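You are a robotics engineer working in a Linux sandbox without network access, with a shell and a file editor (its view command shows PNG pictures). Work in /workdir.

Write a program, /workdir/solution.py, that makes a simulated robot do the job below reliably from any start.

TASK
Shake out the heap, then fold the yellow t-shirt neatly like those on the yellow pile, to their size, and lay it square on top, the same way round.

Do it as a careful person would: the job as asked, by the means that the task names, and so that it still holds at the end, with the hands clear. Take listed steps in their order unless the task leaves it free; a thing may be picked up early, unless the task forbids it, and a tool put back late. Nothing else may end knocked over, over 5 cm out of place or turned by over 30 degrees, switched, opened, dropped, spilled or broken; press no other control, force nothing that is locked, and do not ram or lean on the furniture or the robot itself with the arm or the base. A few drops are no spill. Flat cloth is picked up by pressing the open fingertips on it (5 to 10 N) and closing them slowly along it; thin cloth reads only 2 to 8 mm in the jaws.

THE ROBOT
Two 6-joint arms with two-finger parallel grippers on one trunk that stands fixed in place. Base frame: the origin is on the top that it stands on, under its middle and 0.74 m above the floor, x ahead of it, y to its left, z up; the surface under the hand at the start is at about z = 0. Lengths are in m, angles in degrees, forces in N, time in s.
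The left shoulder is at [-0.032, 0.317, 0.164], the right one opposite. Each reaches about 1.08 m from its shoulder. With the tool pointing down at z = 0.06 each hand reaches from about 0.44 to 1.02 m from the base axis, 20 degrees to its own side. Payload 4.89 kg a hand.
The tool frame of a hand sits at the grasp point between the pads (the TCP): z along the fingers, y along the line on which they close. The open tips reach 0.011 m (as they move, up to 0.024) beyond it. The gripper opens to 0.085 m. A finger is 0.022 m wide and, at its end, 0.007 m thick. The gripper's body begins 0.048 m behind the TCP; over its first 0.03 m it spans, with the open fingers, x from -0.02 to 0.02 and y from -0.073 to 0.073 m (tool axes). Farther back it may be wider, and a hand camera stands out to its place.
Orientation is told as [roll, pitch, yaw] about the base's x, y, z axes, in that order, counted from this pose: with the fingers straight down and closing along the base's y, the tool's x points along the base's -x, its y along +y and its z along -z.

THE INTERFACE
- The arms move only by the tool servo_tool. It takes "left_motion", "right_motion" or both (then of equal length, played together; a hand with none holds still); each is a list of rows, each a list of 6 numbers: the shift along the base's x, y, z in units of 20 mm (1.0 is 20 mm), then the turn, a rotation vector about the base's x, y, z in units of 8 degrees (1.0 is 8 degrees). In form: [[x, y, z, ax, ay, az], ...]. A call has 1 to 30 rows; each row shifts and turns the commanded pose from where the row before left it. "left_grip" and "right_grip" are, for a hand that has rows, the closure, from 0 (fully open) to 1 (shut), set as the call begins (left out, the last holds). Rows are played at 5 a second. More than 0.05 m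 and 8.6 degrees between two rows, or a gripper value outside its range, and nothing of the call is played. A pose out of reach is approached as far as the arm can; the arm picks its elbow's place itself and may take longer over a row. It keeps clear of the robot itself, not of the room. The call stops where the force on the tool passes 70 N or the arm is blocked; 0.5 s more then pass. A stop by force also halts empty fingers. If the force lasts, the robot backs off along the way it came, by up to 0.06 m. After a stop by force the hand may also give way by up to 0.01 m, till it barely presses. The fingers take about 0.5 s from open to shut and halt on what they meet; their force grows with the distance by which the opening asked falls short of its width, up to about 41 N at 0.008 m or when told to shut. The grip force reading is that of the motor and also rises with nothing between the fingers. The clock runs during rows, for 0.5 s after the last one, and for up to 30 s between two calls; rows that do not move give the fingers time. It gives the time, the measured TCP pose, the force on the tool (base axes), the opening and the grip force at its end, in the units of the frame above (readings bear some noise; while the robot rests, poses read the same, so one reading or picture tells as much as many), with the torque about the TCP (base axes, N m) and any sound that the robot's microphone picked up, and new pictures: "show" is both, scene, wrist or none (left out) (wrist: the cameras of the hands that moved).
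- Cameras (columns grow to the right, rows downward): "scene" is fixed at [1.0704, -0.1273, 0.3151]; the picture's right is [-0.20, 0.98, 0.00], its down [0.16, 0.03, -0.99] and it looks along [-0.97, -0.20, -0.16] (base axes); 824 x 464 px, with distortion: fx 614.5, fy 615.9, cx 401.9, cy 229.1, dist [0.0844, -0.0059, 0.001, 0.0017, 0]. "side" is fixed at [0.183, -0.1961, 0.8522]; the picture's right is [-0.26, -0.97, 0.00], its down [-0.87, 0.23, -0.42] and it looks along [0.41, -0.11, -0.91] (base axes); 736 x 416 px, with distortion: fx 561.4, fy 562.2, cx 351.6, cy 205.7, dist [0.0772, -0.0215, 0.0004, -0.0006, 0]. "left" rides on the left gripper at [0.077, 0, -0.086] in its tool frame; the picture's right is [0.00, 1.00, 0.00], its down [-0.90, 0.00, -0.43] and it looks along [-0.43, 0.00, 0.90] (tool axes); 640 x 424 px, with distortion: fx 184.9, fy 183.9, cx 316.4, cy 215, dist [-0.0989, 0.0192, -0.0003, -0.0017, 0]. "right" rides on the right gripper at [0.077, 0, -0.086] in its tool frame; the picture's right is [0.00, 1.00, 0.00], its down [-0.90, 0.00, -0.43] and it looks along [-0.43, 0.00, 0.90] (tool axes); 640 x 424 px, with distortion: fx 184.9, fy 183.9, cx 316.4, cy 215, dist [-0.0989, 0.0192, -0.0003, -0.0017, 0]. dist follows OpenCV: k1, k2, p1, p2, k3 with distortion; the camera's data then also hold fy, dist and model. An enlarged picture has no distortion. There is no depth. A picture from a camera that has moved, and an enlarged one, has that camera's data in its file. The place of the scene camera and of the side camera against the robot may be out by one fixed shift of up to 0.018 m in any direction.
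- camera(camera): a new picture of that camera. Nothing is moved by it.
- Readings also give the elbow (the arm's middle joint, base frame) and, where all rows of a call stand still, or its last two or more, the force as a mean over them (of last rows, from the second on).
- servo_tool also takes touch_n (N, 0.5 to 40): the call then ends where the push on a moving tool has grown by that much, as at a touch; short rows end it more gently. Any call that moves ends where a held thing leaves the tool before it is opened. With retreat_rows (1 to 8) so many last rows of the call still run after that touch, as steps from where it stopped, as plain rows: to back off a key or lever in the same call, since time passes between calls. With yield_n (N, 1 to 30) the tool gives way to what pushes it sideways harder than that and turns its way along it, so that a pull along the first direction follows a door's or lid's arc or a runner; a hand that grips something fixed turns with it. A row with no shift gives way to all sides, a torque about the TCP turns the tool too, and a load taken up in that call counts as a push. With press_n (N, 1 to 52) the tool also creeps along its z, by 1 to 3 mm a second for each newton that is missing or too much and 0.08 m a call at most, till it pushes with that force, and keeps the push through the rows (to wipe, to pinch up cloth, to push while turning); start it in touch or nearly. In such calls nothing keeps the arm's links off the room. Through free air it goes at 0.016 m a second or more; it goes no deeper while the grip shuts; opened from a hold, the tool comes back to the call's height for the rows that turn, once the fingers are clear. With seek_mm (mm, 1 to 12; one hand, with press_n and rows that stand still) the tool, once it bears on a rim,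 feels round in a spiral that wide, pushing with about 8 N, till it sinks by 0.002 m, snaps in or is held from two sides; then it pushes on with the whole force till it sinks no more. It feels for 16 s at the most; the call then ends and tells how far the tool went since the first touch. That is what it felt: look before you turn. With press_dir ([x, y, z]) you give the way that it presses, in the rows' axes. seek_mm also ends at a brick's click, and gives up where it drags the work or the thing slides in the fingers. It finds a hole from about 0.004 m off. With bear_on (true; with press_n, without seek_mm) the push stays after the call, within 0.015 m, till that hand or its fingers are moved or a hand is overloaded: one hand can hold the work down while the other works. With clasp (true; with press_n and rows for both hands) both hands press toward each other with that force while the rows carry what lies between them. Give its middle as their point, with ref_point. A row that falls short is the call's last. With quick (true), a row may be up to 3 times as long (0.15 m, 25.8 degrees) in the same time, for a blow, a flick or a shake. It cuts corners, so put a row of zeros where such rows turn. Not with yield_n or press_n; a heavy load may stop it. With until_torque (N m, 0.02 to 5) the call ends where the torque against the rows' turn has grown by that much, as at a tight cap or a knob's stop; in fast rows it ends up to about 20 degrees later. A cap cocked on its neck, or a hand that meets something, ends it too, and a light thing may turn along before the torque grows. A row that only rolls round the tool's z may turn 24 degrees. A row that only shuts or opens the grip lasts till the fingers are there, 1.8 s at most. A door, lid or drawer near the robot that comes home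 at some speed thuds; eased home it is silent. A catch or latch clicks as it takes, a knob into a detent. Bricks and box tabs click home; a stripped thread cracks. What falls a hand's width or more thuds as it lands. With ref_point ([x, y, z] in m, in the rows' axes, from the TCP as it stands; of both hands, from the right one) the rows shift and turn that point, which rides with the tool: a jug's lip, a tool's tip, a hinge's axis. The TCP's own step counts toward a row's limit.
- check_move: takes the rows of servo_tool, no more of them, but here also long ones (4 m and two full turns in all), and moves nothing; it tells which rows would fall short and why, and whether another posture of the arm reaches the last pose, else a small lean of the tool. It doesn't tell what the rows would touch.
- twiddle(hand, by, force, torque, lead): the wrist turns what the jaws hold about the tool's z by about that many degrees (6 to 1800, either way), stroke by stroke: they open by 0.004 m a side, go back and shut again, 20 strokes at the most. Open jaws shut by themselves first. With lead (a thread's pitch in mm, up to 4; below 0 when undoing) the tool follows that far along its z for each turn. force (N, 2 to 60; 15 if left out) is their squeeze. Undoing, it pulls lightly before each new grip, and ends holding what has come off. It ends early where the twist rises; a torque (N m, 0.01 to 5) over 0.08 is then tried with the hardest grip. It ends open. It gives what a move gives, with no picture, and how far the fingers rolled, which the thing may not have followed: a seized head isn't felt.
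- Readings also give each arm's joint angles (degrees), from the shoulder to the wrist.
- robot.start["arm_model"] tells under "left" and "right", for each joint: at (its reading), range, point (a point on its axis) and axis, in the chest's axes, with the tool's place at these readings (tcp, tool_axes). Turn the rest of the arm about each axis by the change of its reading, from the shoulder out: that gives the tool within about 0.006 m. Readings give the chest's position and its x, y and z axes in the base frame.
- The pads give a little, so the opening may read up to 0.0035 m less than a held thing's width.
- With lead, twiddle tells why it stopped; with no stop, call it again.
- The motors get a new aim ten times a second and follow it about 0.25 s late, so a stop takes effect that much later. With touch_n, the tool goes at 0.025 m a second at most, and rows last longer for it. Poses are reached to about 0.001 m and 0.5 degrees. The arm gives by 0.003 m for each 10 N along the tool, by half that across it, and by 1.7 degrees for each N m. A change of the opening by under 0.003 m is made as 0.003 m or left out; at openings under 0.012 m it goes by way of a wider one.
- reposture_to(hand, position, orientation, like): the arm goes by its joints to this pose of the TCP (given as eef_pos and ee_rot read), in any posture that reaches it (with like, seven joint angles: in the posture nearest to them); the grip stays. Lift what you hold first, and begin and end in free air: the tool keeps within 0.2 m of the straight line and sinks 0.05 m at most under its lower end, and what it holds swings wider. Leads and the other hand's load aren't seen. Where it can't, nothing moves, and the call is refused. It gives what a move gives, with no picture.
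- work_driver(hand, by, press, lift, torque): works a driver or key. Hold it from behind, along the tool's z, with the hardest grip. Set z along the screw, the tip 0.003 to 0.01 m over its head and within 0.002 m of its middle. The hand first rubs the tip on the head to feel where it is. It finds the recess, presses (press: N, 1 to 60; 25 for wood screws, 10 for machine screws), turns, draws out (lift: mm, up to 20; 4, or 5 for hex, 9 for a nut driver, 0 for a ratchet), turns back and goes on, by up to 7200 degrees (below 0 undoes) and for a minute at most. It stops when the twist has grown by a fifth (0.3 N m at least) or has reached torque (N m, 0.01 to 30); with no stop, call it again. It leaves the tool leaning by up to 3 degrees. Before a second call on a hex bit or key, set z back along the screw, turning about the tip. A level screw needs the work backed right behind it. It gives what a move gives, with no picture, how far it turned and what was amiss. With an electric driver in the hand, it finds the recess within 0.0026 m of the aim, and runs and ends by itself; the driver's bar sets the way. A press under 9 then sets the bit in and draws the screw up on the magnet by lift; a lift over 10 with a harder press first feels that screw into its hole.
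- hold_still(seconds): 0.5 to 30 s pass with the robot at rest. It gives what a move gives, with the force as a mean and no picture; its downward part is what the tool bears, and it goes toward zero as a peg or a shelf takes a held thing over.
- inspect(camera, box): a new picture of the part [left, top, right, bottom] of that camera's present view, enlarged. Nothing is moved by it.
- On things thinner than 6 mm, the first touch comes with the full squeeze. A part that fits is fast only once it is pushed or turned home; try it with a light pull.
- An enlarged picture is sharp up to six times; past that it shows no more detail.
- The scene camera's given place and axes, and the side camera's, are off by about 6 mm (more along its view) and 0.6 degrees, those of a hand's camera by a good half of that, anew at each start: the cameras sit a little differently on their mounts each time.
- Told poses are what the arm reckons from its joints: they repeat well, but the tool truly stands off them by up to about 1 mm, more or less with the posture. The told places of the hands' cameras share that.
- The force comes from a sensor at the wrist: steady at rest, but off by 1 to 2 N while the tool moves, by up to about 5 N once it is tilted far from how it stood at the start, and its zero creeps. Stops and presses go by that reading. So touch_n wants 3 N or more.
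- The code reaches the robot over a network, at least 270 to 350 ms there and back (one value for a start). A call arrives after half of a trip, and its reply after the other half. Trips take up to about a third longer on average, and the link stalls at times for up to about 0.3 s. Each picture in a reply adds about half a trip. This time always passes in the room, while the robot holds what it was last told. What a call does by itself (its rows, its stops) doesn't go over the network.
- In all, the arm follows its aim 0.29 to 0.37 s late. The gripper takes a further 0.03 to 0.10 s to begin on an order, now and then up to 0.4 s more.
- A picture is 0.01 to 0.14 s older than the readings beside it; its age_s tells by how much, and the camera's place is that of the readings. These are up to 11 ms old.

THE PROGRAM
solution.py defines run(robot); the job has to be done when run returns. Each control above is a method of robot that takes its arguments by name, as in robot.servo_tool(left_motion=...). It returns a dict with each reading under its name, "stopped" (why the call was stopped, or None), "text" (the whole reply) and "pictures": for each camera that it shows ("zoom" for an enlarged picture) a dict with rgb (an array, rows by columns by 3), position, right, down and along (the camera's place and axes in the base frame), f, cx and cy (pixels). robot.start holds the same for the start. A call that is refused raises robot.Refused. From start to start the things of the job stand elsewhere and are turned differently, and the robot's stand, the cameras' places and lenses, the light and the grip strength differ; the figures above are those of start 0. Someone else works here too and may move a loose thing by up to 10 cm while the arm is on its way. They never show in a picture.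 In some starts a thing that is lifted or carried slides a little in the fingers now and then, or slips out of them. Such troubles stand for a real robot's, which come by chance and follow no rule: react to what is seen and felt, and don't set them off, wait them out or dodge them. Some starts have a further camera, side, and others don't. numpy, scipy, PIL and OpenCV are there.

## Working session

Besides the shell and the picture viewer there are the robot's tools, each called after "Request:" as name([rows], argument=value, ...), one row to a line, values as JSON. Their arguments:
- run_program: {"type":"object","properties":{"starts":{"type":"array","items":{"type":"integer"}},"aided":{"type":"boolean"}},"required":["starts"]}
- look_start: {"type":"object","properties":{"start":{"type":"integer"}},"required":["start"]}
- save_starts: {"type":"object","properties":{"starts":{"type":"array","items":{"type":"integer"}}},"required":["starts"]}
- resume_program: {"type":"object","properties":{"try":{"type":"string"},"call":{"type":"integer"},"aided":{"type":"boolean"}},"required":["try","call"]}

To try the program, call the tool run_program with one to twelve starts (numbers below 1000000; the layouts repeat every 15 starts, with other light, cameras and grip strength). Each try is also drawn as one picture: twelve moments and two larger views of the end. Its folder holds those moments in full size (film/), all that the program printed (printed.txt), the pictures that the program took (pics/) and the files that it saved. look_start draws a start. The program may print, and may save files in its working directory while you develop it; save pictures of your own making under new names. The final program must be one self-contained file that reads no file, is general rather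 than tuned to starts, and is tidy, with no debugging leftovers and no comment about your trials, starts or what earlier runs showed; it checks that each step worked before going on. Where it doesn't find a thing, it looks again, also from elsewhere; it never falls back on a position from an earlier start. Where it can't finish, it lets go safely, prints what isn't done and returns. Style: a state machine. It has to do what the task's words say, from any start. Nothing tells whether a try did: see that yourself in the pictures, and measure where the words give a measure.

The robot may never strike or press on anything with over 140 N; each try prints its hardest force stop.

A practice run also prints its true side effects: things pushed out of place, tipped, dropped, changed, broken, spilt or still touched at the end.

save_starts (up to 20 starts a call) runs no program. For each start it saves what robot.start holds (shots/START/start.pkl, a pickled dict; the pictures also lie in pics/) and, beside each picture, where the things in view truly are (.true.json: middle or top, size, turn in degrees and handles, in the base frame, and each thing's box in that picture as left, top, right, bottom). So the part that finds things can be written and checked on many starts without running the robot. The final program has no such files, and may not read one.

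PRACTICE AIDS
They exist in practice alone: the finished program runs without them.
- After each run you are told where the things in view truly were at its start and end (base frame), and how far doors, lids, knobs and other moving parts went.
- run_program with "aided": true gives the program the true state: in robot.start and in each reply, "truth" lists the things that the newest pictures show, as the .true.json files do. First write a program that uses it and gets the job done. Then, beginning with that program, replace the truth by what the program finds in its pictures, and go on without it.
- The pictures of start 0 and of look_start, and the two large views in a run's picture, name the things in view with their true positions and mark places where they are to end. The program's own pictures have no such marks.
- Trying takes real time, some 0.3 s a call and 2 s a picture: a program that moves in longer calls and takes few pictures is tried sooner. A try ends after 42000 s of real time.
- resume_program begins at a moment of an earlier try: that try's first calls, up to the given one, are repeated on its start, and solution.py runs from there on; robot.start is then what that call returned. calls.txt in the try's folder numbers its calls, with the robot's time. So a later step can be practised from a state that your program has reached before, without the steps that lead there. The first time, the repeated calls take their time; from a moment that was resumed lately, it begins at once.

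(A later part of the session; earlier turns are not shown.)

```bash
cd /workdir; ls; ls runs | tail -15; wc -l prog/*
```

```text
log.txt
pics
prog
prog_v1
prog_v2
prog_v3
prog_v4
runs
shots
solution.py
src
start0
tools
view
025_start172
025_start176
025_start178
026_start180
026_start181
026_start182
026_start183
026_start185
026_start186
026_start187
026_start188
026_start191
026_start192
026_start193
026_start194
  118 prog/a_geo.py
  295 prog/b_room.py
  165 prog/c_arms.py
  393 prog/d_see.py
  240 prog/e_plans.py
  294 prog/f_job.py
   54 prog/z_dev.py
   36 prog/z_exp.py
 1595 total
```

```bash
cd /workdir; cat prog/a_geo.py prog/b_room.py
```

```text
"""Shakes out a heaped t-shirt, folds it like those on the pile and lays it on top.

A state machine (Job, at the end) looks at the cloth after every step and picks
the next one from what it sees. Lengths are in m, angles in degrees.
"""
import itertools
import math
from collections import Counter, namedtuple
from contextlib import suppress
from enum import Enum, auto

import cv2
import numpy as np
from numpy.linalg import norm
from scipy import ndimage
from scipy.spatial.transform import Rotation

HANDS = ('left', 'right')
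OTHER = {'left': 'right', 'right': 'left'}
SIDE = {'left': 1.0, 'right': -1.0}
AHEAD = np.array([1.0, 0.0])
UP = np.array([0.0, 0.0, 1.0])
DOWN = np.diag([-1.0, 1.0, -1.0])  # tool axes with the fingers straight down
OPEN = 0.085                       # widest opening of the jaws
TIP = 0.024                        # from the TCP to the shut fingertips
EMPTY = 0.0008                     # shut jaws that read less hold nothing
THICK = 0.016                      # and those that read more hold more than a pinch of cloth


class Trouble(Exception):
    """A step did not go as planned."""


# ---------------------------------------------------------------- geometry

def unit(v):
    return np.asarray(v, float) / max(norm(v), 1e-9)


def at(xy, z):
    return np.array([xy[0], xy[1], z], float)


def perp(d):
    return np.array([-d[1], d[0]])


def heading(d):
    return math.degrees(math.atan2(d[1], d[0]))


def way(angle):
    return np.array([math.cos(math.radians(angle)), math.sin(math.radians(angle))])


def swing(d, e):
    """The shortest turn from direction d to direction e."""
    return (heading(e) - heading(d) + 180) % 360 - 180


def turning(vector):
    return Rotation.from_rotvec(vector, degrees=True).as_matrix()


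def spin(angle):
    return turning(UP * angle)


def lean(d, angle):
    """The turn that moves the wrist towards d."""
    return turning(at(perp(unit(d)), 0) * angle)


def jaws(d):
    """Tool axes that point down and close along d."""
    return spin(heading(d) - 90) @ DOWN


def pose(xy, z, axes):
    """The TCP pose that has the shut fingertips at a point."""
    return at(xy, z) - TIP * axes[:, 2], axes


class Frame:
    """Shirt coordinates on the table: u across, v from the collar towards the hem."""

    def __init__(self, origin, down):
        self.o = np.asarray(origin, float)
        self.v = unit(down)
        self.u = -perp(self.v)

    def __call__(self, u, v):
        return self.o + np.multiply.outer(u, self.u) + np.multiply.outer(v, self.v)

    def of(self, xy):
        return (np.asarray(xy) - self.o) @ np.array([self.u, self.v]).T


class Pile(namedtuple('Pile', 'frame width length height print_at')):
    """The top shirt of the pile; its frame starts at the collar."""

    @property
    def middle(self):
        return self.frame(0, self.length / 2)

    @property
    def top(self):
        """Its highest point, a little above the print."""
        return self.height + 0.008

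    def corners(self, grow=0.0):
        u = np.array([-1, 1, 1, -1]) * (self.width / 2 + grow)
        return self.frame(u, self.length / 2 + np.array([-1, -1, 1, 1]) * (self.length / 2 + grow))

    def beside(self, xy):
        """How far points lie outside the pile, seen from above."""
        half = np.array([self.width, self.length]) / 2
        return norm(np.maximum(abs(self.frame.of(xy) - [0, half[1]]) - half, 0), axis=-1)
# ---------------------------------------------------------------- room for the arms
# A path is a list of waypoints. A waypoint maps a hand to its (position, axes) and may also
# give "step", the longest row on the way there, "leg", its part of the path, and "care",
# how much it matters there that both tools lean as planned.

BASES = {hand: np.array([0.06, 0.42 * SIDE[hand]]) for hand in HANDS}
BALLS = [3, 3, 8, 4, 8, 4, 3, 5, 2, 3, 2]  # per link, from the base to the fingers
RADII = np.repeat([.06, .06, .05, .056, .04, .042, .042, .043, .024, .028, .016], BALLS)
BULK = RADII + np.repeat([0, .032, .036, .036, .02, 0, 0, 0, .004, .006, 0], BALLS)  # with housings
SHOULDER, UPPER_ARM, ELBOW, WRIST, FINGERS = 3, 6, 14, 26, 43  # where their balls begin
MAST = np.array([[[0, 0, 0.02], [0, 0, 0.07]]
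                 + [[-0.3 * t, 0, 0.1 + t] for t in np.arange(20) * 0.04]])
MAST_RADII = np.array([0.055] * 2 + [0.024] * 20)
LEANS = np.array([(a, b) for a in range(-45, 46, 15) for b in range(-45, 46, 15)
                  if math.hypot(a, b) < 50])  # about the tool's x and y
LEANINGS = turning(np.c_[LEANS, np.zeros(len(LEANS))])

PARKS = [(0.42, 0.3), (0.42, 0.48), (0.42, 0.1), (0.35, 0.68), (0.2, 0.8), (0.5, -0.1)]  # of the left hand
LENS = np.array([0.077, 0, -0.086])  # a hand's camera in its tool frame

Plan = namedtuple('Plan', 'cost path hands')
Lookout = namedtuple('Lookout', 'cost clear hand waypoint')


class Edge(namedtuple('Edge', 'normal distance wall')):
    """An edge of the table."""

    def beyond(self, xy):
        return xy @ self.normal - self.distance


def posture(hand, p, axes):
    """For TCP poses: the reserve of reach and joint range, and balls that cover the arm."""
    mirror = np.array([1.0, -SIDE[hand], 1.0])
    p, x, z = p * mirror, axes[:, :, 0] * mirror, axes[:, :, 2] * mirror
    y = np.cross(z, x)
    shoulder = at(BASES['right'], 0.164) + 0 * p
    wrist3 = p - 0.242 * z
    d = wrist3 - shoulder
    radius = norm(d[:, :2], axis=1)
    pan = np.arctan2(d[:, 1], d[:, 0]) - np.arcsin(0.134 / np.maximum(radius, 0.135))
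    out = np.stack([np.cos(pan), np.sin(pan), 0 * pan], 1)
    n = np.cross(UP, out)
    a = np.cross(z, n)
    a /= np.maximum(norm(a, axis=1, keepdims=True), 1e-6)
    wrist2 = wrist3 - 0.1 * a
    wrist1 = wrist2 - 0.134 * n
    d = wrist1 - shoulder
    span = norm(d, axis=1)
    bend = np.arccos(np.clip((span ** 2 - 0.425 ** 2 - 0.392 ** 2) / (2 * 0.425 * 0.392), -1, 1))
    lift = np.arctan2((d * out).sum(1), d[:, 2]) - np.arccos(
        np.clip((span ** 2 + 0.425 ** 2 - 0.392 ** 2) / (2 * span * 0.425), -1, 1))
    elbow = shoulder + 0.425 * (np.sin(lift)[:, None] * out + np.cos(lift)[:, None] * UP)
    pitch = lift + bend + np.arctan2(a[:, 2], (a * out).sum(1))
    yaw = np.arcsin(np.clip((z * n).sum(1), -1, 1))
    roll = np.arctan2((y * a).sum(1), -(x * a).sum(1))
    spare = np.array([[160], [160], [55], [65], [165]]) - np.degrees(
        [abs(pan), bend, -pitch, abs(yaw), abs(roll)])
    links = [(shoulder - 0.12 * UP, shoulder + 0.02 * UP),
             (shoulder + 0.06 * n, shoulder + 0.158 * n),
             (shoulder + 0.138 * n, elbow + 0.138 * n),
             (elbow - 0.012 * n, elbow + 0.147 * n),
             (elbow + 0.007 * n, wrist1 + 0.007 * n),
             (wrist1 - 0.013 * n, wrist2),
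             (wrist2 - 0.01 * a, wrist3 + 0.01 * a),
             (wrist3 - 0.02 * z, p - 0.085 * z),
             (p + 0.045 * x - 0.105 * z, p + 0.08 * x - 0.095 * z),
             (p - 0.06 * z - 0.035 * y, p - 0.06 * z + 0.035 * y),
             (p - 0.012 * y, p + 0.012 * y)]
    balls = [u[:, None] + (v - u)[:, None] * np.linspace(0, 1, count)[:, None]
             for (u, v), count in zip(links, BALLS)]
    reserve = np.min([0.805 - span, radius - 0.145, 0.003 * spare.min(0)], 0)
    return reserve, np.concatenate(balls, 1) * mirror


def gap(a, radii_a, b, radii_b):
    """The least gap between two sets of balls, pose by pose."""
    square = (a * a).sum(2)[:, :, None] + (b * b).sum(2)[:, None] - 2 * a @ b.transpose(0, 2, 1)
    return (np.sqrt(np.maximum(square, 0)) - radii_a[:, None] - radii_b).min((1, 2))


def between_arms(left, right):
    return gap(left, BULK, right, BULK) - 0.012


def sight(eye, targets, balls):
    """The least gap between the lines of sight to the targets and the first balls of an arm."""
    rays = (targets - eye)[:, None]
    t = np.clip(((balls - eye) * rays).sum(2) / (rays * rays).sum(2), 0, 1)
    return (norm(eye + t[..., None] * rays - balls, axis=2) - RADII[:len(balls)]).min()


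def sample(path, step, turn):
    """Poses along a path for each hand of its first waypoint; later ones may leave a hand out."""
    now = {hand: path[0][hand] for hand in HANDS if hand in path[0]}
    points = {hand: [p[None]] for hand, (p, _) in now.items()}
    turns = {hand: [axes[None]] for hand, (_, axes) in now.items()}
    for waypoint in path[1:]:
        goal = {hand: waypoint.get(hand, now[hand]) for hand in now}
        moves = {hand: (goal[hand][0] - p,
                        Rotation.from_matrix(goal[hand][1] @ axes.T).as_rotvec(degrees=True))
                 for hand, (p, axes) in now.items()}
        longest = min(step, waypoint.get('step', step))
        count = max(1, *(math.ceil(max(norm(shift) / longest, norm(twist) / turn) - 1e-6)
                         for shift, twist in moves.values()))
        t = np.arange(1, count + 1)[:, None] / count
        for hand, (shift, twist) in moves.items():
            points[hand].append(now[hand][0] + t * shift)
            turns[hand].append(turning(t * twist) @ now[hand][1])
        now = goal
    return {hand: (np.concatenate(points[hand]), np.concatenate(turns[hand])) for hand in now}


def poses_of(waypoint):
    return {hand: waypoint[hand] for hand in HANDS if hand in waypoint}


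def raised(waypoint, height):
    return {hand: (p + UP * height, axes) for hand, (p, axes) in poses_of(waypoint).items()}


def leg(plan, name):
    return [waypoint for waypoint in plan.path if waypoint.get('leg') == name]


class Room:
    """What stands round the arms, and paths that keep clear of it."""

    def __init__(self):
        self.edges = []
        self.pile = None
        self.caution = 0.0  # more room to keep, once an arm has fallen short

    def on_table(self, xy):
        """How far points lie within the table's edges."""
        return -np.max([edge.beyond(xy) for edge in self.edges], 0)

    def off_walls(self, xy):
        return np.min([-edge.beyond(xy) + (not edge.wall) for edge in self.edges]
                      + [np.ones(xy.shape[:-1])], 0)

    def clearance(self, hand, p, axes):
        """The room that one arm has to spare at each pose, and its balls."""
        reserve, balls = posture(hand, p, axes)
        moving, radii = balls[:, UPPER_ARM:], RADII[UPPER_ARM:]
        spare = [reserve,
                 gap(balls[:, :ELBOW], RADII[:ELBOW], balls[:, WRIST:], RADII[WRIST:]) - 0.05,
                 gap(moving, radii, MAST, MAST_RADII) - 0.022,
                 (balls[:, UPPER_ARM:FINGERS, 2] - RADII[UPPER_ARM:FINGERS]).min(1) + 0.01,
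                 (self.off_walls(balls[..., :2]) - BULK)[:, SHOULDER:].min(1) - 0.012]
        if self.pile:
            above = np.maximum(moving[..., 2] - self.pile.top, 0)
            spare.append((np.hypot(self.pile.beside(moving[..., :2]), above) - radii).min(1))
        return np.min(spare, 0) - self.caution, balls

    def margin(self, path):
        """The least room along a path of both hands; below zero it can't be played."""
        bare = [poses_of(waypoint) for waypoint in path]
        spare, balls = zip(*(self.clearance(hand, *poses)
                             for hand, poses in sample(bare, 0.04, 10).items()))
        return min(np.min(spare), between_arms(*balls).min())

    def ease(self, path):
        """Leans the tools about their tips where the arms need the room; gives cost and path.

        The first waypoint is a pinch: there they may only lean about the line of closing.
        """
        if self.margin(path) > 0.008:
            return 0.0, path
        dense = [path[0]]
        for waypoint in path[1:]:
            poses = sample([dense[-1], poses_of(waypoint)], 0.07, 30)
            dense += [{**waypoint, **{hand: (p[i], axes[i]) for hand, (p, axes) in poses.items()}}
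                      for i in range(1, len(poses['left'][0]))]
        size = norm(LEANS, axis=1)
        change = norm(LEANS[:, None] - LEANS, axis=2)
        change = 1e-4 * change + 1e-5 * change ** 2
        pinching = np.where(LEANS[:, 0] == 0, 4e-4 * size ** 2, 99.0)
        total, trail = pinching[:, None] + pinching, []
        for waypoint in dense:
            leant, spare, balls = {}, {}, {}
            for hand in HANDS:
                p, axes = waypoint[hand]
                options = axes @ LEANINGS
                leant[hand] = (p + TIP * (axes[:, 2] - options[:, :, 2]), options)
                spare[hand], balls[hand] = self.clearance(hand, *leant[hand])
            i, j = np.nonzero(np.outer(spare['left'] > 0, spare['right'] > 0))
            room = np.full(total.shape, -0.2)
            room[i, j] = np.minimum(between_arms(balls['left'][i], balls['right'][j]),
                                    np.minimum(spare['left'][i], spare['right'][j]))
            hop = change if trail else np.where(change > 0, 999.0, 0.0)
            first = total[:, None, :] + hop[:, :, None]
            second = first.min(0)[:, :, None] + hop
            trail.append((first.argmin(0), second.argmin(1), leant))
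            ahead = np.cross(UP, unit(waypoint['left'][0] - waypoint['right'][0]))
            uneven = abs(np.subtract.outer(*(leant[hand][1][:, :, 2] @ ahead for hand in HANDS)))
            care = waypoint.get('care', 0)
            total = (second.min(1) + (5e-5 + 2e-4 * care) * (size[:, None] + size) + 0.2 * care * uneven
                     + 3 * np.maximum(0.01 - room, 0) + 0.5 * (room < 0.003) + 50 * (room < 0))
            if total.min() > 50:
                return math.inf, path
        i, j = np.unravel_index(total.argmin(), total.shape)
        for waypoint, (first, second, leant) in reversed(list(enumerate(trail))):
            dense[waypoint] = {**dense[waypoint], **{hand: (leant[hand][0][k], leant[hand][1][k])
                                                     for hand, k in zip(HANDS, (i, j))}}
            j = second[i, j]
            i = first[i, j]
        return 0.1 * total.min(), dense

    def choose(self, plans, tries=3):
        """The cheapest of the plans that has room, its tools leant as needed, or None."""
        def promise(plan):
            return (plan.cost + max(0.01 - self.margin(plan.path), 0)
                    + max(0.004 - self.margin(plan.path[:1]), 0))

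        best = None
        for n, plan in enumerate(sorted(plans, key=promise)):
            if best and (n >= tries or best.cost <= plan.cost + 0.001):
                break
            cost, path = self.ease(plan.path)
            cost += plan.cost
            if cost < (best.cost if best else math.inf) and self.margin(path) > 0:
                best = Plan(cost, path, plan.hands)
        return best

    def parks(self, hand):
        """Poses where an idle hand has room to wait, and its arm's balls at each."""
        p = np.array([(x, y * SIDE[hand], 0.28) for x, y in PARKS])
        spare, balls = self.clearance(hand, p, np.tile(DOWN, (len(p), 1, 1)))
        return [((p[i], DOWN), balls[i]) for i in np.nonzero(spare >= min(0.01, spare.max()))[0]]

    def parked(self, path):
        """The path, with a place out of the way for a hand that it leaves idle."""
        for hand in set(HANDS) - set(path[0]):
            busy = posture(OTHER[hand], *sample(path, 0.06, 20)[OTHER[hand]])[1]
            park, _ = max(self.parks(hand),
                          key=lambda park: min(between_arms(busy, park[1][None]).min(), 0.06))
            path = [{**path[0], hand: park}] + path[1:]
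        return path

    def lookouts(self, now, xy, height, size, hands=HANDS, yaws=(0, 45, -45)):
        """Waypoints from which a hand's camera sees a ring round a point past both arms, best first."""
        ring = np.array([at(xy + size * way(angle), 0.02) for angle in range(0, 360, 45)])
        options = []
        for hand, yaw, shift in itertools.product(
                hands, yaws, [(0, 0)] + [0.12 * way(angle) for angle in range(0, 360, 60)]):
            eye = at(xy - 0.15 * height * way(yaw) + shift, height)
            axes = Rotation.align_vectors([at(xy, 0) - eye], [at(0.15 * way(yaw), -1)])[0].as_matrix()
            axes = axes @ spin(yaw) @ DOWN
            p = eye - axes @ LENS
            spare, own = self.clearance(hand, p[None], axes[None])
            for park, other in self.parks(OTHER[hand]) if spare[0] > 0.005 else ():
                clear = min(sight(eye, ring, own[0, :WRIST]), sight(eye, ring, other), 0.02)
                cost = (norm(shift) + 0.002 * abs(yaw) - 10 * clear + 0.02 * norm(p - now[hand][0])
                        + 0.02 * norm(park[0] - now[OTHER[hand]][0]))
                room = min(spare[0], between_arms(own, other[None])[0])
                if room > 0.005:
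                    options.append(Lookout(cost + 3 * max(0.03 - room, 0), clear > 0, hand,
                                           {hand: (p, axes), OTHER[hand]: park}))
        return sorted(options, key=lambda option: option.cost)

    def route(self, start, goal):
        """A path through free air between two waypoints, or None."""
        def high(waypoint):
            return {hand: (at(p, max(p[2], 0.14)), axes) for hand, (p, axes) in waypoint.items()}

        goal = {**start, **goal}
        a, b = high(start), high(goal)
        home = {hand: (np.array([0.42, 0.28 * SIDE[hand], 0.25]), DOWN) for hand in HANDS}
        half = {hand: ((a[hand][0] + b[hand][0]) / 2, spin(-30 * SIDE[hand]) @ DOWN) for hand in HANDS}
        vias = [[]] + [[{hand: b[hand]}] for hand in HANDS]
        for stop in (half, home):
            vias += [[stop]] + [[{**b, hand: stop[hand]}] for hand in HANDS]
            vias += [[{hand: stop[hand]}, {OTHER[hand]: b[OTHER[hand]]}] for hand in HANDS]
        vias += [[{hand: home[hand]}, home] + last for hand in HANDS
                 for last in ([], [{'left': b['left']}], [{'right': b['right']}])]
        ends = min(self.margin([a]), self.margin([b])) - 0.002
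        margins = []
        for via in vias:
            margins.append(self.margin([a] + via + [b]))
            if margins[-1] > min(ends, 0.035):
                break
        if max(margins) < min(ends, 0.004) - 0.01:
            return None
        return without_stops(start, [a] + vias[np.argmax(margins)] + [b, goal])


def without_stops(start, path):
    now, moving = dict(start), []
    for waypoint in path:
        if any(norm(p - now[hand][0]) + norm(axes - now[hand][1]) > 1e-3
               for hand, (p, axes) in waypoint.items()):
            moving.append(waypoint)
        now.update(waypoint)
    return moving
```

```bash
cd /workdir; cat prog/c_arms.py prog/e_plans.py
```

```text
# ---------------------------------------------------------------- moving

ROW = np.array([0.02] * 3 + [8.0] * 3)  # the units of a row
ZOOM = [130, 10, 502, 256]              # the part of a hand's picture above its fingers


class Arms:
    """The two arms: where they have been told to be, and the moves that handle cloth."""

    def __init__(self, robot, room):
        self.robot, self.room, self.last = robot, room, robot.start
        self.aim = self.poses()
        self.plan = None  # the plan of the cloth that is being held
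        self.offsets = {hand: np.zeros(2) for hand in HANDS}  # of the cameras, to the right and down

    def poses(self):
        return {hand: (np.array(self.last[hand + '_eef_pos']), Rotation.from_euler(
            'xyz', self.last[hand + '_ee_rot'], degrees=True).as_matrix() @ DOWN) for hand in HANDS}

    def force(self, hand):
        return np.array(self.last[hand + '_force'])

    def width(self, hand):
        return self.last[hand + '_grip_width']

    def call(self, rows, grip, **options):
        """One call of rows, each a shift and a turn, with the jaws' openings by hand."""
        aim = dict(self.aim)
        for hand in rows:
            options[hand + '_motion'] = (rows[hand] / ROW).tolist()
            if hand in grip:
                options[hand + '_grip'] = 1 - grip[hand] / OPEN
            for row in rows[hand]:
                aim[hand] = (aim[hand][0] + row[:3], turning(row[3:]) @ aim[hand][1])
        self.last = self.robot.servo_tool(**options)
        log_call(self.last)
        self.aim = self.poses()
        if self.last['stopped']:
            if 'touch_n' not in options:
                raise Trouble(self.last['stopped'])
            return
        for hand, (p, axes) in aim.items():
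            now, force = self.aim[hand][0], self.force(hand)
            if hand in rows and 'press_n' in options:
                self.aim[hand] = (now - UP * 0.0003 * force[2], axes)
            elif norm(p - now) > 0.015 or norm(axes - self.aim[hand][1]) > 0.15:
                self.room.caution = min(self.room.caution + 0.003, 0.006)
                raise Trouble(f'the {hand} arm fell short')
            elif norm(p - now) < 0.004 or norm(force) > 2.5:
                self.aim[hand] = (p, axes)

    def go(self, path, grip=(), **options):
        """Plays a path from where the hands are."""
        start = {hand: self.aim[hand] for hand in HANDS
                 if hand in grip or any(hand in waypoint for waypoint in path)}
        rows = {hand: np.c_[np.diff(p, axis=0), Rotation.from_matrix(
            axes[1:] @ axes[:-1].transpose(0, 2, 1)).as_rotvec(degrees=True)]
            for hand, (p, axes) in sample([start] + (path or [{}]), 0.049, 8.5).items()}
        count = max(map(len, rows.values()), default=0)
        for first in range(0, count, 30):
            self.call({hand: rows[hand][first:first + 30] for hand in rows}, grip,
                      **(options if first + 30 >= count else {}))

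    def shift(self, hands, shifts, grip=(), **options):
        self.call(dict.fromkeys(hands, np.c_[shifts, np.zeros((len(shifts), 3))]), grip, **options)

    def travel(self, goal, grip=(), then=(), **options):
        """Goes through free air to a waypoint, and from there along a path."""
        path = self.room.route(self.aim, goal)
        if path is None:
            raise Trouble('no free way')
        self.go(path + list(then), grip, **options)

    def pinch(self, plan, width, force=7):
        """Presses the open fingertips on the cloth at the start of a plan and shuts them."""
        if not plan:
            raise Trouble('no room for the arms')
        hands, start = plan.hands, poses_of(plan.path[0])
        shorter = np.interp(width, [0.02, 0.047, 0.065], [0.0002, 0.003, 0.0065])
        touching = {hand: (p + shorter * axes[:, 2] + UP * (abs(axes[2, :2]) @ (0.011, width / 2)),
                           axes) for hand, (p, axes) in start.items() if hand in hands}
        self.travel({**start, **raised(touching, 0.05)}, dict.fromkeys(hands, width),
                    [raised(touching, 0.008), raised(touching, -0.0012)])
        self.plan = plan
        for _ in range(5):
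            if all(3 < self.force(hand)[2] < 14 for hand in hands):
                break
            self.shift(hands, np.zeros((3, 3)), press_n=force, press_dir=[0, 0, -1])
        self.shift(hands, np.zeros((1, 3)), dict.fromkeys(hands, 0), press_n=force, press_dir=[0, 0, -1])
        self.check_hold()

    def check_hold(self):
        if not all(EMPTY < self.width(hand) < THICK for hand in self.plan.hands):
            raise Trouble('the cloth is not in the fingers')

    def follow(self, name, **options):
        """Takes the cloth along one leg of its plan."""
        self.go(leg(self.plan, name), **options)
        self.check_hold()

    def shake(self, d, strokes):
        stroke = at(d, 0)
        self.shift(self.plan.hands, [stroke / 2] + [-stroke, stroke] * (strokes - 1)
                   + [-stroke, stroke / 2], quick=True)
        self.check_hold()

    def stretch(self, most):
        """Pulls the hands apart until the cloth is taut; the rest of the plan keeps that width."""
        span = self.aim['left'][0] - self.aim['right'][0]
        row = np.r_[0.005 * unit(span), 0, 0, 0]
        self.call({hand: np.tile(row * SIDE[hand], (round(most / 0.01), 1)) for hand in HANDS}, (),
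                  touch_n=3.5)
        self.check_hold()
        more = (norm(self.aim['left'][0] - self.aim['right'][0]) - norm(span) - 0.012) / 2
        for waypoint in leg(self.plan, 'lay'):
            for hand in HANDS:
                p, axes = waypoint[hand]
                waypoint[hand] = (p + more * SIDE[hand] * unit(span), axes)

    def release(self, path=None):
        """Opens the jaws and draws them off the cloth, along a path or else backwards."""
        hands, self.plan = self.plan.hands, None
        back = {hand: (p - 0.018 * axes[:, 2], axes) for hand, (p, axes) in self.aim.items()
                if hand in hands}
        clear = {hand: (p - 0.017 * axes[:, 2] + 0.025 * UP, axes) for hand, (p, axes) in back.items()}
        self.go([{}, {}] + (path or [back, clear]), dict.fromkeys(hands, 0.032))

    def put_back(self):
        """Takes held cloth back the way it came, and lets go of it."""
        if not self.plan:
            return
        poses = sample([poses_of(waypoint) for waypoint in self.plan.path], 0.04, 8)
        reached = sum(norm(p - self.aim[hand][0], axis=1) for hand, (p, _) in poses.items()).argmin()
        back = [{hand: (p[i], axes[i]) for hand, (p, axes) in poses.items()}
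                for i in range(reached - 1, 0, -1)]
        try:
            if reached:
                self.go(back + [{**raised(self.plan.path[0], 0.012), 'step': 0.02}])
        finally:
            self.release()

    def look_from(self, lookout):
        """An enlarged picture, its camera's place put right."""
        self.travel(lookout.waypoint, {lookout.hand: OPEN})
        log_call(None)
        picture = self.robot.inspect(camera=lookout.hand, box=ZOOM)['pictures']['zoom']
        offset = self.offsets[lookout.hand] @ [picture['right'], picture['down']]
        return {**picture, 'position': picture['position'] + offset}

    def look(self, xy, height, size):
        """A picture from above a point, with no arm in the way."""
        for lookout in self.room.lookouts(self.aim, xy, height, size)[:10]:
            with suppress(Trouble):
                return self.look_from(lookout)
        raise Trouble('no place to look from')

    def look_round(self, xy, height, size):
        """Pictures of a point by each hand, turned two ways and from two places each."""
        for hand, yaw in itertools.product(HANDS, (45, -45)):
            lookouts = [lookout for lookout in self.room.lookouts(self.aim, xy, height, size, [hand], [yaw])
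                        if lookout.clear]
            for lookout in max(itertools.combinations(lookouts, 2), default=lookouts, key=lambda pair: (
                    norm(pair[0].waypoint[hand][0] - pair[1].waypoint[hand][0]) - pair[1].cost / 2)):
                with suppress(Trouble):
                    yield hand, self.look_from(lookout)
# ---------------------------------------------------------------- plans
# A plan is made from stops: where the fingertips are to be, and how the tools are turned there.

Stop = namedtuple('Stop', 'leg points z turn step care', defaults=(np.eye(3), 0.049, 0))
# Where to pinch a part of the shirt, how much then hangs, and how well the part has to show.
Hold = namedtuple('Hold', 'u v drop misfit')

BY_HEM = Hold(0.141, -0.016, 0.41, 0.007)
BY_SHOULDERS = Hold(0.127, 0.054, 0.375, 0.0055)
STACK_WAYS = [(0, 0, 45), (0, 0.015, 45), (0.02, 0.02, 45), (0.022, 0.04, 45), (0, 0, 20)]
SILHOUETTE = np.array([(side * u, v) for side in (1, -1) for u, v in [
    (0.053, 0), (0.095, 0.025), (0.138, 0.045), (0.2, 0.08), (0.25, 0.115), (0.2, 0.2), (0.16, 0.32),
    (0.16, LENGTH)]])


def cheapest(plans, enough):
    """The first plan that is cheap enough, else the cheapest, else None."""
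    found = []
    for plan in filter(None, plans):
        found.append(plan)
        if plan.cost < enough:
            break
    return min(found, key=lambda plan: plan.cost, default=None)


def plans_for(room, closing, stops, cost=0.0):
    """Every way for the hands to pinch the first stop's points and take them along the others."""
    for hands in itertools.permutations(HANDS, len(closing)):
        if any(unit(stop.points[0] - stop.points[-1])[1] * SIDE[hands[0]] < -0.6 for stop in stops):
            continue
        for signs in itertools.product((1, -1), repeat=len(hands)):
            grips = [jaws(sign * d) for sign, d in zip(signs, closing)]
            path = [{'leg': stop.leg, 'step': stop.step, 'care': stop.care,
                     **{hand: pose(xy, z, stop.turn @ axes) for hand, xy, z, axes
                        in zip(hands, stop.points, np.broadcast_to(stop.z, 2), grips)}}
                    for stop in stops]
            across = len(hands) == 1 and stops[0].points[0][1] * SIDE[hands[0]] < 0
            yield Plan(cost + 0.003 * across + 0.001 * sum(norm(axes - DOWN) for axes in grips),
                       room.parked(path), hands)


def plan_shake(room, point, closing, z, site):
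    """One hand lifts the cloth by a point, and lays it down as a line across the site."""
    turn = spin((swing(closing, site.u) + 90) % 180 - 90)
    high = max(0.2, 0.53 - room.pile.beside(point))

    def plan(side):
        start, end = site(-0.26 * side, 0.22), site(0.2 * side, 0.22)
        return room.choose(plans_for(room, [closing], [
            Stop('pinch', [point], z), Stop('lift', [point], high), Stop('lift', [start], 0.53, turn),
            Stop('shake', [site(-0.32 * side, 0.22)], 0.53, turn),
            Stop('lay', [start], 0.45, turn), Stop('lay', [end], 0.01, turn)], 0.01 * (side < 0)))

    return cheapest(map(plan, (1, -1)), 0.015)


def plan_hang(room, points, closing, drop, end, d, across, slack=0.02):
    """Both hands lift the cloth, turn it until the first point lies towards across, and draw it
    along d onto the table."""
    span, middle = points[0] - points[1], np.mean(points, 0)
    angle = swing(span, across)

    def stop(name, xy, z, part=1.0):
        turn = spin(angle * part)
        half = turn[:2, :2] @ unit(span) * (norm(span) - slack) / 2
        return Stop(name, [xy + half, xy - half], z, turn)

    top, start = end - d * drop / 2, end - d * (drop + 0.03)
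    return room.choose(plans_for(room, closing, [
        Stop('pinch', points, 0.003), stop('lift', middle, 0.1, 0),
        stop('lift', (middle + top) / 2, drop * 0.7, 0.5), stop('lift', top, drop + 0.04),
        stop('lay', start, drop + 0.03)._replace(step=0.03), stop('lay', start, drop),
        stop('lay', end - 0.03 * d, 0.025), stop('lay', end, 0.008)]))


def plan_spread(room, points, closing, site):
    """Hangs the cloth from two points, and lays it open towards the site's collar."""
    return plan_hang(room, points, closing, 0.32, site(0, 0.11), -site.v, site.u, 0.01)


def plan_flatten(room, hold, frame, face_up, site):
    """Hangs the shirt from its hem or its shoulders, and lays it face down on the site."""
    side = -1 if face_up else 1
    points = [frame(side * hold.u, hold.v), frame(-side * hold.u, hold.v)]
    end, d = (site(0, LENGTH - 0.022), site.v) if hold is BY_HEM else (site(0, hold.v), -site.v)
    return plan_hang(room, points, [frame.u] * 2, hold.drop, end, d, site.u)


def folds_for(room, points, goals, z, tilt, land, cost, splay=0):
    """Plans that take points over to their goals in an arc, the tools leaning into it.

    The jaws close along the way to the goals, or turned apart from it by splay.
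    """
    points, goals = np.array(points), np.array(goals)
    d, radius = unit(goals[0] - points[0]), norm(goals - points, axis=1) / 2
    arc = [(0, z, 0), (0.1, z + 0.012 + 0.35 * radius, 0), (0.5, land + 0.008 + 0.8 * radius, 0.3),
           (0.875, land + 0.01 + 0.3 * radius, 0.8), (1, land, 1)]
    return plans_for(room, [way(heading(d) + s * splay) for s in (-1, 1)[:len(points)]], [
        Stop('fold' if t else 'pinch', points + t * (goals - points), height, lean(d, tilt * part), 0.03)
        for t, height, part in arc], cost)


def plan_side(room, frame, side, marks):
    """Folds one side in; a mark gives v, the u that is pinched and the u that the fold passes.

    Where both hands have no room, one hand takes the first mark alone.
    """
    def plan(marks, cost):
        return room.choose(folds_for(
            room, [frame(side * u, v) for v, u, _ in marks],
            [frame(side * (2 * crease - u), v) for v, u, crease in marks], 0.003, 35, 0.012, cost))

    return plan(marks, 0) or plan(marks[:1], 0.03)


def plan_half(room, frame, length, sides):
    """Lays the hem of the folded strip over its shoulders, pinching as near the hem as there is room.

    Close to an arm's base the jaws close aslant, which lets the tools lean away from it.
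    """
    u, goal = np.array([sides[1] - 0.022, 0.022 - sides[-1]]), 2 * room.pile.length + 0.088

    def plans(splay):
        for inset in (0, 0.005, 0.01, 0.02):
            v = length - 0.013 - inset
            yield from folds_for(room, frame(u, v), frame(u - u.mean(), goal - v), 0.006, 25, 0.02,
                                 200 * inset ** 2 + splay / 1500, splay)

    return cheapest((room.choose(plans(splay)) for splay in (0, 45, 60)), 0.11)


def stack_opening(length):
    """How wide the jaws open to take both the shoulders and the hem of a shirt folded to a length."""
    return np.clip(2 * length - LENGTH + 0.008, 0.05, 0.07)


def plan_stack(room, frame, length, sides, scoop, ways=STACK_WAYS):
    """Lifts the folded shirt by its shoulders, draws it, turned over, onto the pile and smooths it.

    The tools lean outwards by scoop for the pinch, so that one finger gets under all the layers.
    Where an arm's base is close to the pile, that side is pinched farther in and the hands swerve.
    """
    pile, opening = room.pile, stack_opening(length)
    d, angle = -pile.frame.v, swing(frame.v, -pile.frame.v)
    drop, top = length - opening - 0.037, pile.top + 0.008
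    shoulders = (pile.length - length) / 2 + opening + 0.016
    away = -np.sign(pile.frame.of(min(BASES.values(), key=pile.beside))[0])

    def plan(inset, swerve, slant):
        u = np.array([side * (sides[side] - 0.02 - inset * (side == away)) for side in (1, -1)])

        def taken(name, ahead, z, tilt=0.0, step=0.03):
            return Stop(name, frame(u, 0.026 + opening / 2 + ahead), z, lean(frame.v, tilt), step)

        def laid(name, back, z, tilt, step=0.03, care=0, aside=0.0):
            return Stop(name, pile.frame(away * aside - u, shoulders + back), top + z,
                        lean(d, min(tilt, slant)) @ spin(angle), step, care)

        first, sweep = max(swerve - 0.02, 0) / 2, opening + (slant - 30) / 1500
        return room.choose(plans_for(room, [frame.v] * 2, [
            taken('pinch', 0, 0.002, -scoop), taken('raise', 0.01, 0.045, step=0.02),
            taken('raise', 0.11, 0.09), taken('carry', drop, drop + 0.055),
            taken('carry', drop, top + drop + 0.08, step=0.049),
            laid('carry', drop + 0.035, drop + 0.06, 15, 0.03, 0, first),
            laid('lay', drop + 0.035, drop, 15, 0.015, 2, first),
            laid('lay', drop - 0.02, drop - 0.045, 15, 0.025, 1, swerve),
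            laid('lay', 0.05, 0.05, 30, 0.025, 1, swerve / 2),
            laid('lay', 0, 0.025, 45, 0.012, 3),
            laid('leave', -sweep, 0.022, 45, 0.015), laid('leave', -sweep, 0.07, 45),
            laid('smooth', 0.015, 0.07, 30), laid('smooth', 0.015, 0.016, 30, 0.015),
            laid('smooth', 0.036 - opening, 0.016, 30, 0.006), laid('smooth', 0.036 - opening, 0.07, 30)],
            inset / 2 + swerve / 4 + (45 - slant) / 1500), 1)

    return cheapest(itertools.starmap(plan, ways), 0.015)


def plan_stroke(room):
    """One hand, its fingers side by side, strokes the collar on the pile flat."""
    pile = room.pile
    return room.choose(plans_for(room, [pile.frame.u], [
        Stop('smooth', [pile.frame(0, v)], pile.top + z, lean(-pile.frame.v, 30), step)
        for v, z, step in ((0.06, 0.08, 0.049), (0.06, 0.022, 0.015), (-0.02, 0.016, 0.008),
                           (-0.03, 0.08, 0.049))]))


def sites_at(room, angle):
    """Places where the flat shirt, hem towards an angle, lies clear of all else, with their cost."""
    middles = np.mgrid[0.1:0.8:0.01, -0.6:0.6:0.01].reshape(2, -1).T
    origins = middles - way(angle) * LENGTH / 2
    xy = origins[:, None] + Frame((0, 0), way(angle))(*SILHOUETTE.T)
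    posts = np.min([norm(xy - post, axis=-1) for post in [(0, 0), *BASES.values()]], 0)
    spare = np.min([3 * (room.on_table(xy) - np.where(SILHOUETTE[:, 1] < LENGTH, 0.025, 0.065)),
                    (room.pile.beside(xy) - 0.025) / 2, posts - 0.1], (0, 2))
    costs = (0.1 * norm(middles - (0.5, 0), axis=1) + 0.3 * np.maximum(0.03 - spare, 0)
             + 0.5 * np.maximum(0.25 - posts[:, SILHOUETTE[:, 1] == LENGTH].min(1), 0))
    costs[spare < 0] = np.inf
    for _ in range(3):
        best = costs.argmin()
        if np.isfinite(costs[best]):
            yield costs[best], Frame(origins[best], way(angle))
        costs[norm(middles - middles[best], axis=1) < 0.07] = np.inf


def rehearse_folds(room, frame):
    """Plans for folding a shirt that lies flat in a frame, one after the other."""
    half = room.pile.width / 2
    yield plan_half(room, frame, LENGTH + 0.015, {1: half, -1: half})
    for side in (1, -1):
        yield plan_side(room, frame, side, [(0.125, 0.22, half), (LENGTH - 0.02, 0.14, half)])


def rehearse(room, site):
    """Plans for each step of the job on a site, one after the other."""
    half = room.pile.width / 2
    yield from rehearse_folds(room, site)
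    yield plan_spread(room, site(np.array([0.23, -0.23]), 0.22), [-site.u, site.u], site)
    yield plan_flatten(room, BY_HEM, Frame(site(0, LENGTH - 0.05), site.v), False, site)
    yield plan_stack(room, site, room.pile.length + 0.025, {1: half, -1: half}, 10)


def choose_site(room):
    """Where to fold: the collar is to point the other way from the pile's, as stacking flips it."""
    wanted = heading(-room.pile.frame.v)
    sites = sorted(((cost + 0.0002 * abs(turn), site) for turn in range(-90, 91, 10)
                    for cost, site in sites_at(room, wanted + turn)), key=lambda found: found[0])
    least, best = math.inf, None
    for n, (cost, site) in enumerate(sites):
        if least < 0.04 + 0.02 * min(n, 6) + 0.002 * n:
            break
        log('site', round(cost, 4), site.o.round(3), round(heading(site.v)))
        for plan in rehearse(room, site):
            log('  rehearse', plan and round(plan.cost, 4))
            cost += plan.cost if plan else math.inf
            if cost >= least:
                break
        else:
            least, best = cost, site
    if not best:
        raise Trouble('no room to fold the shirt')
    return best
```

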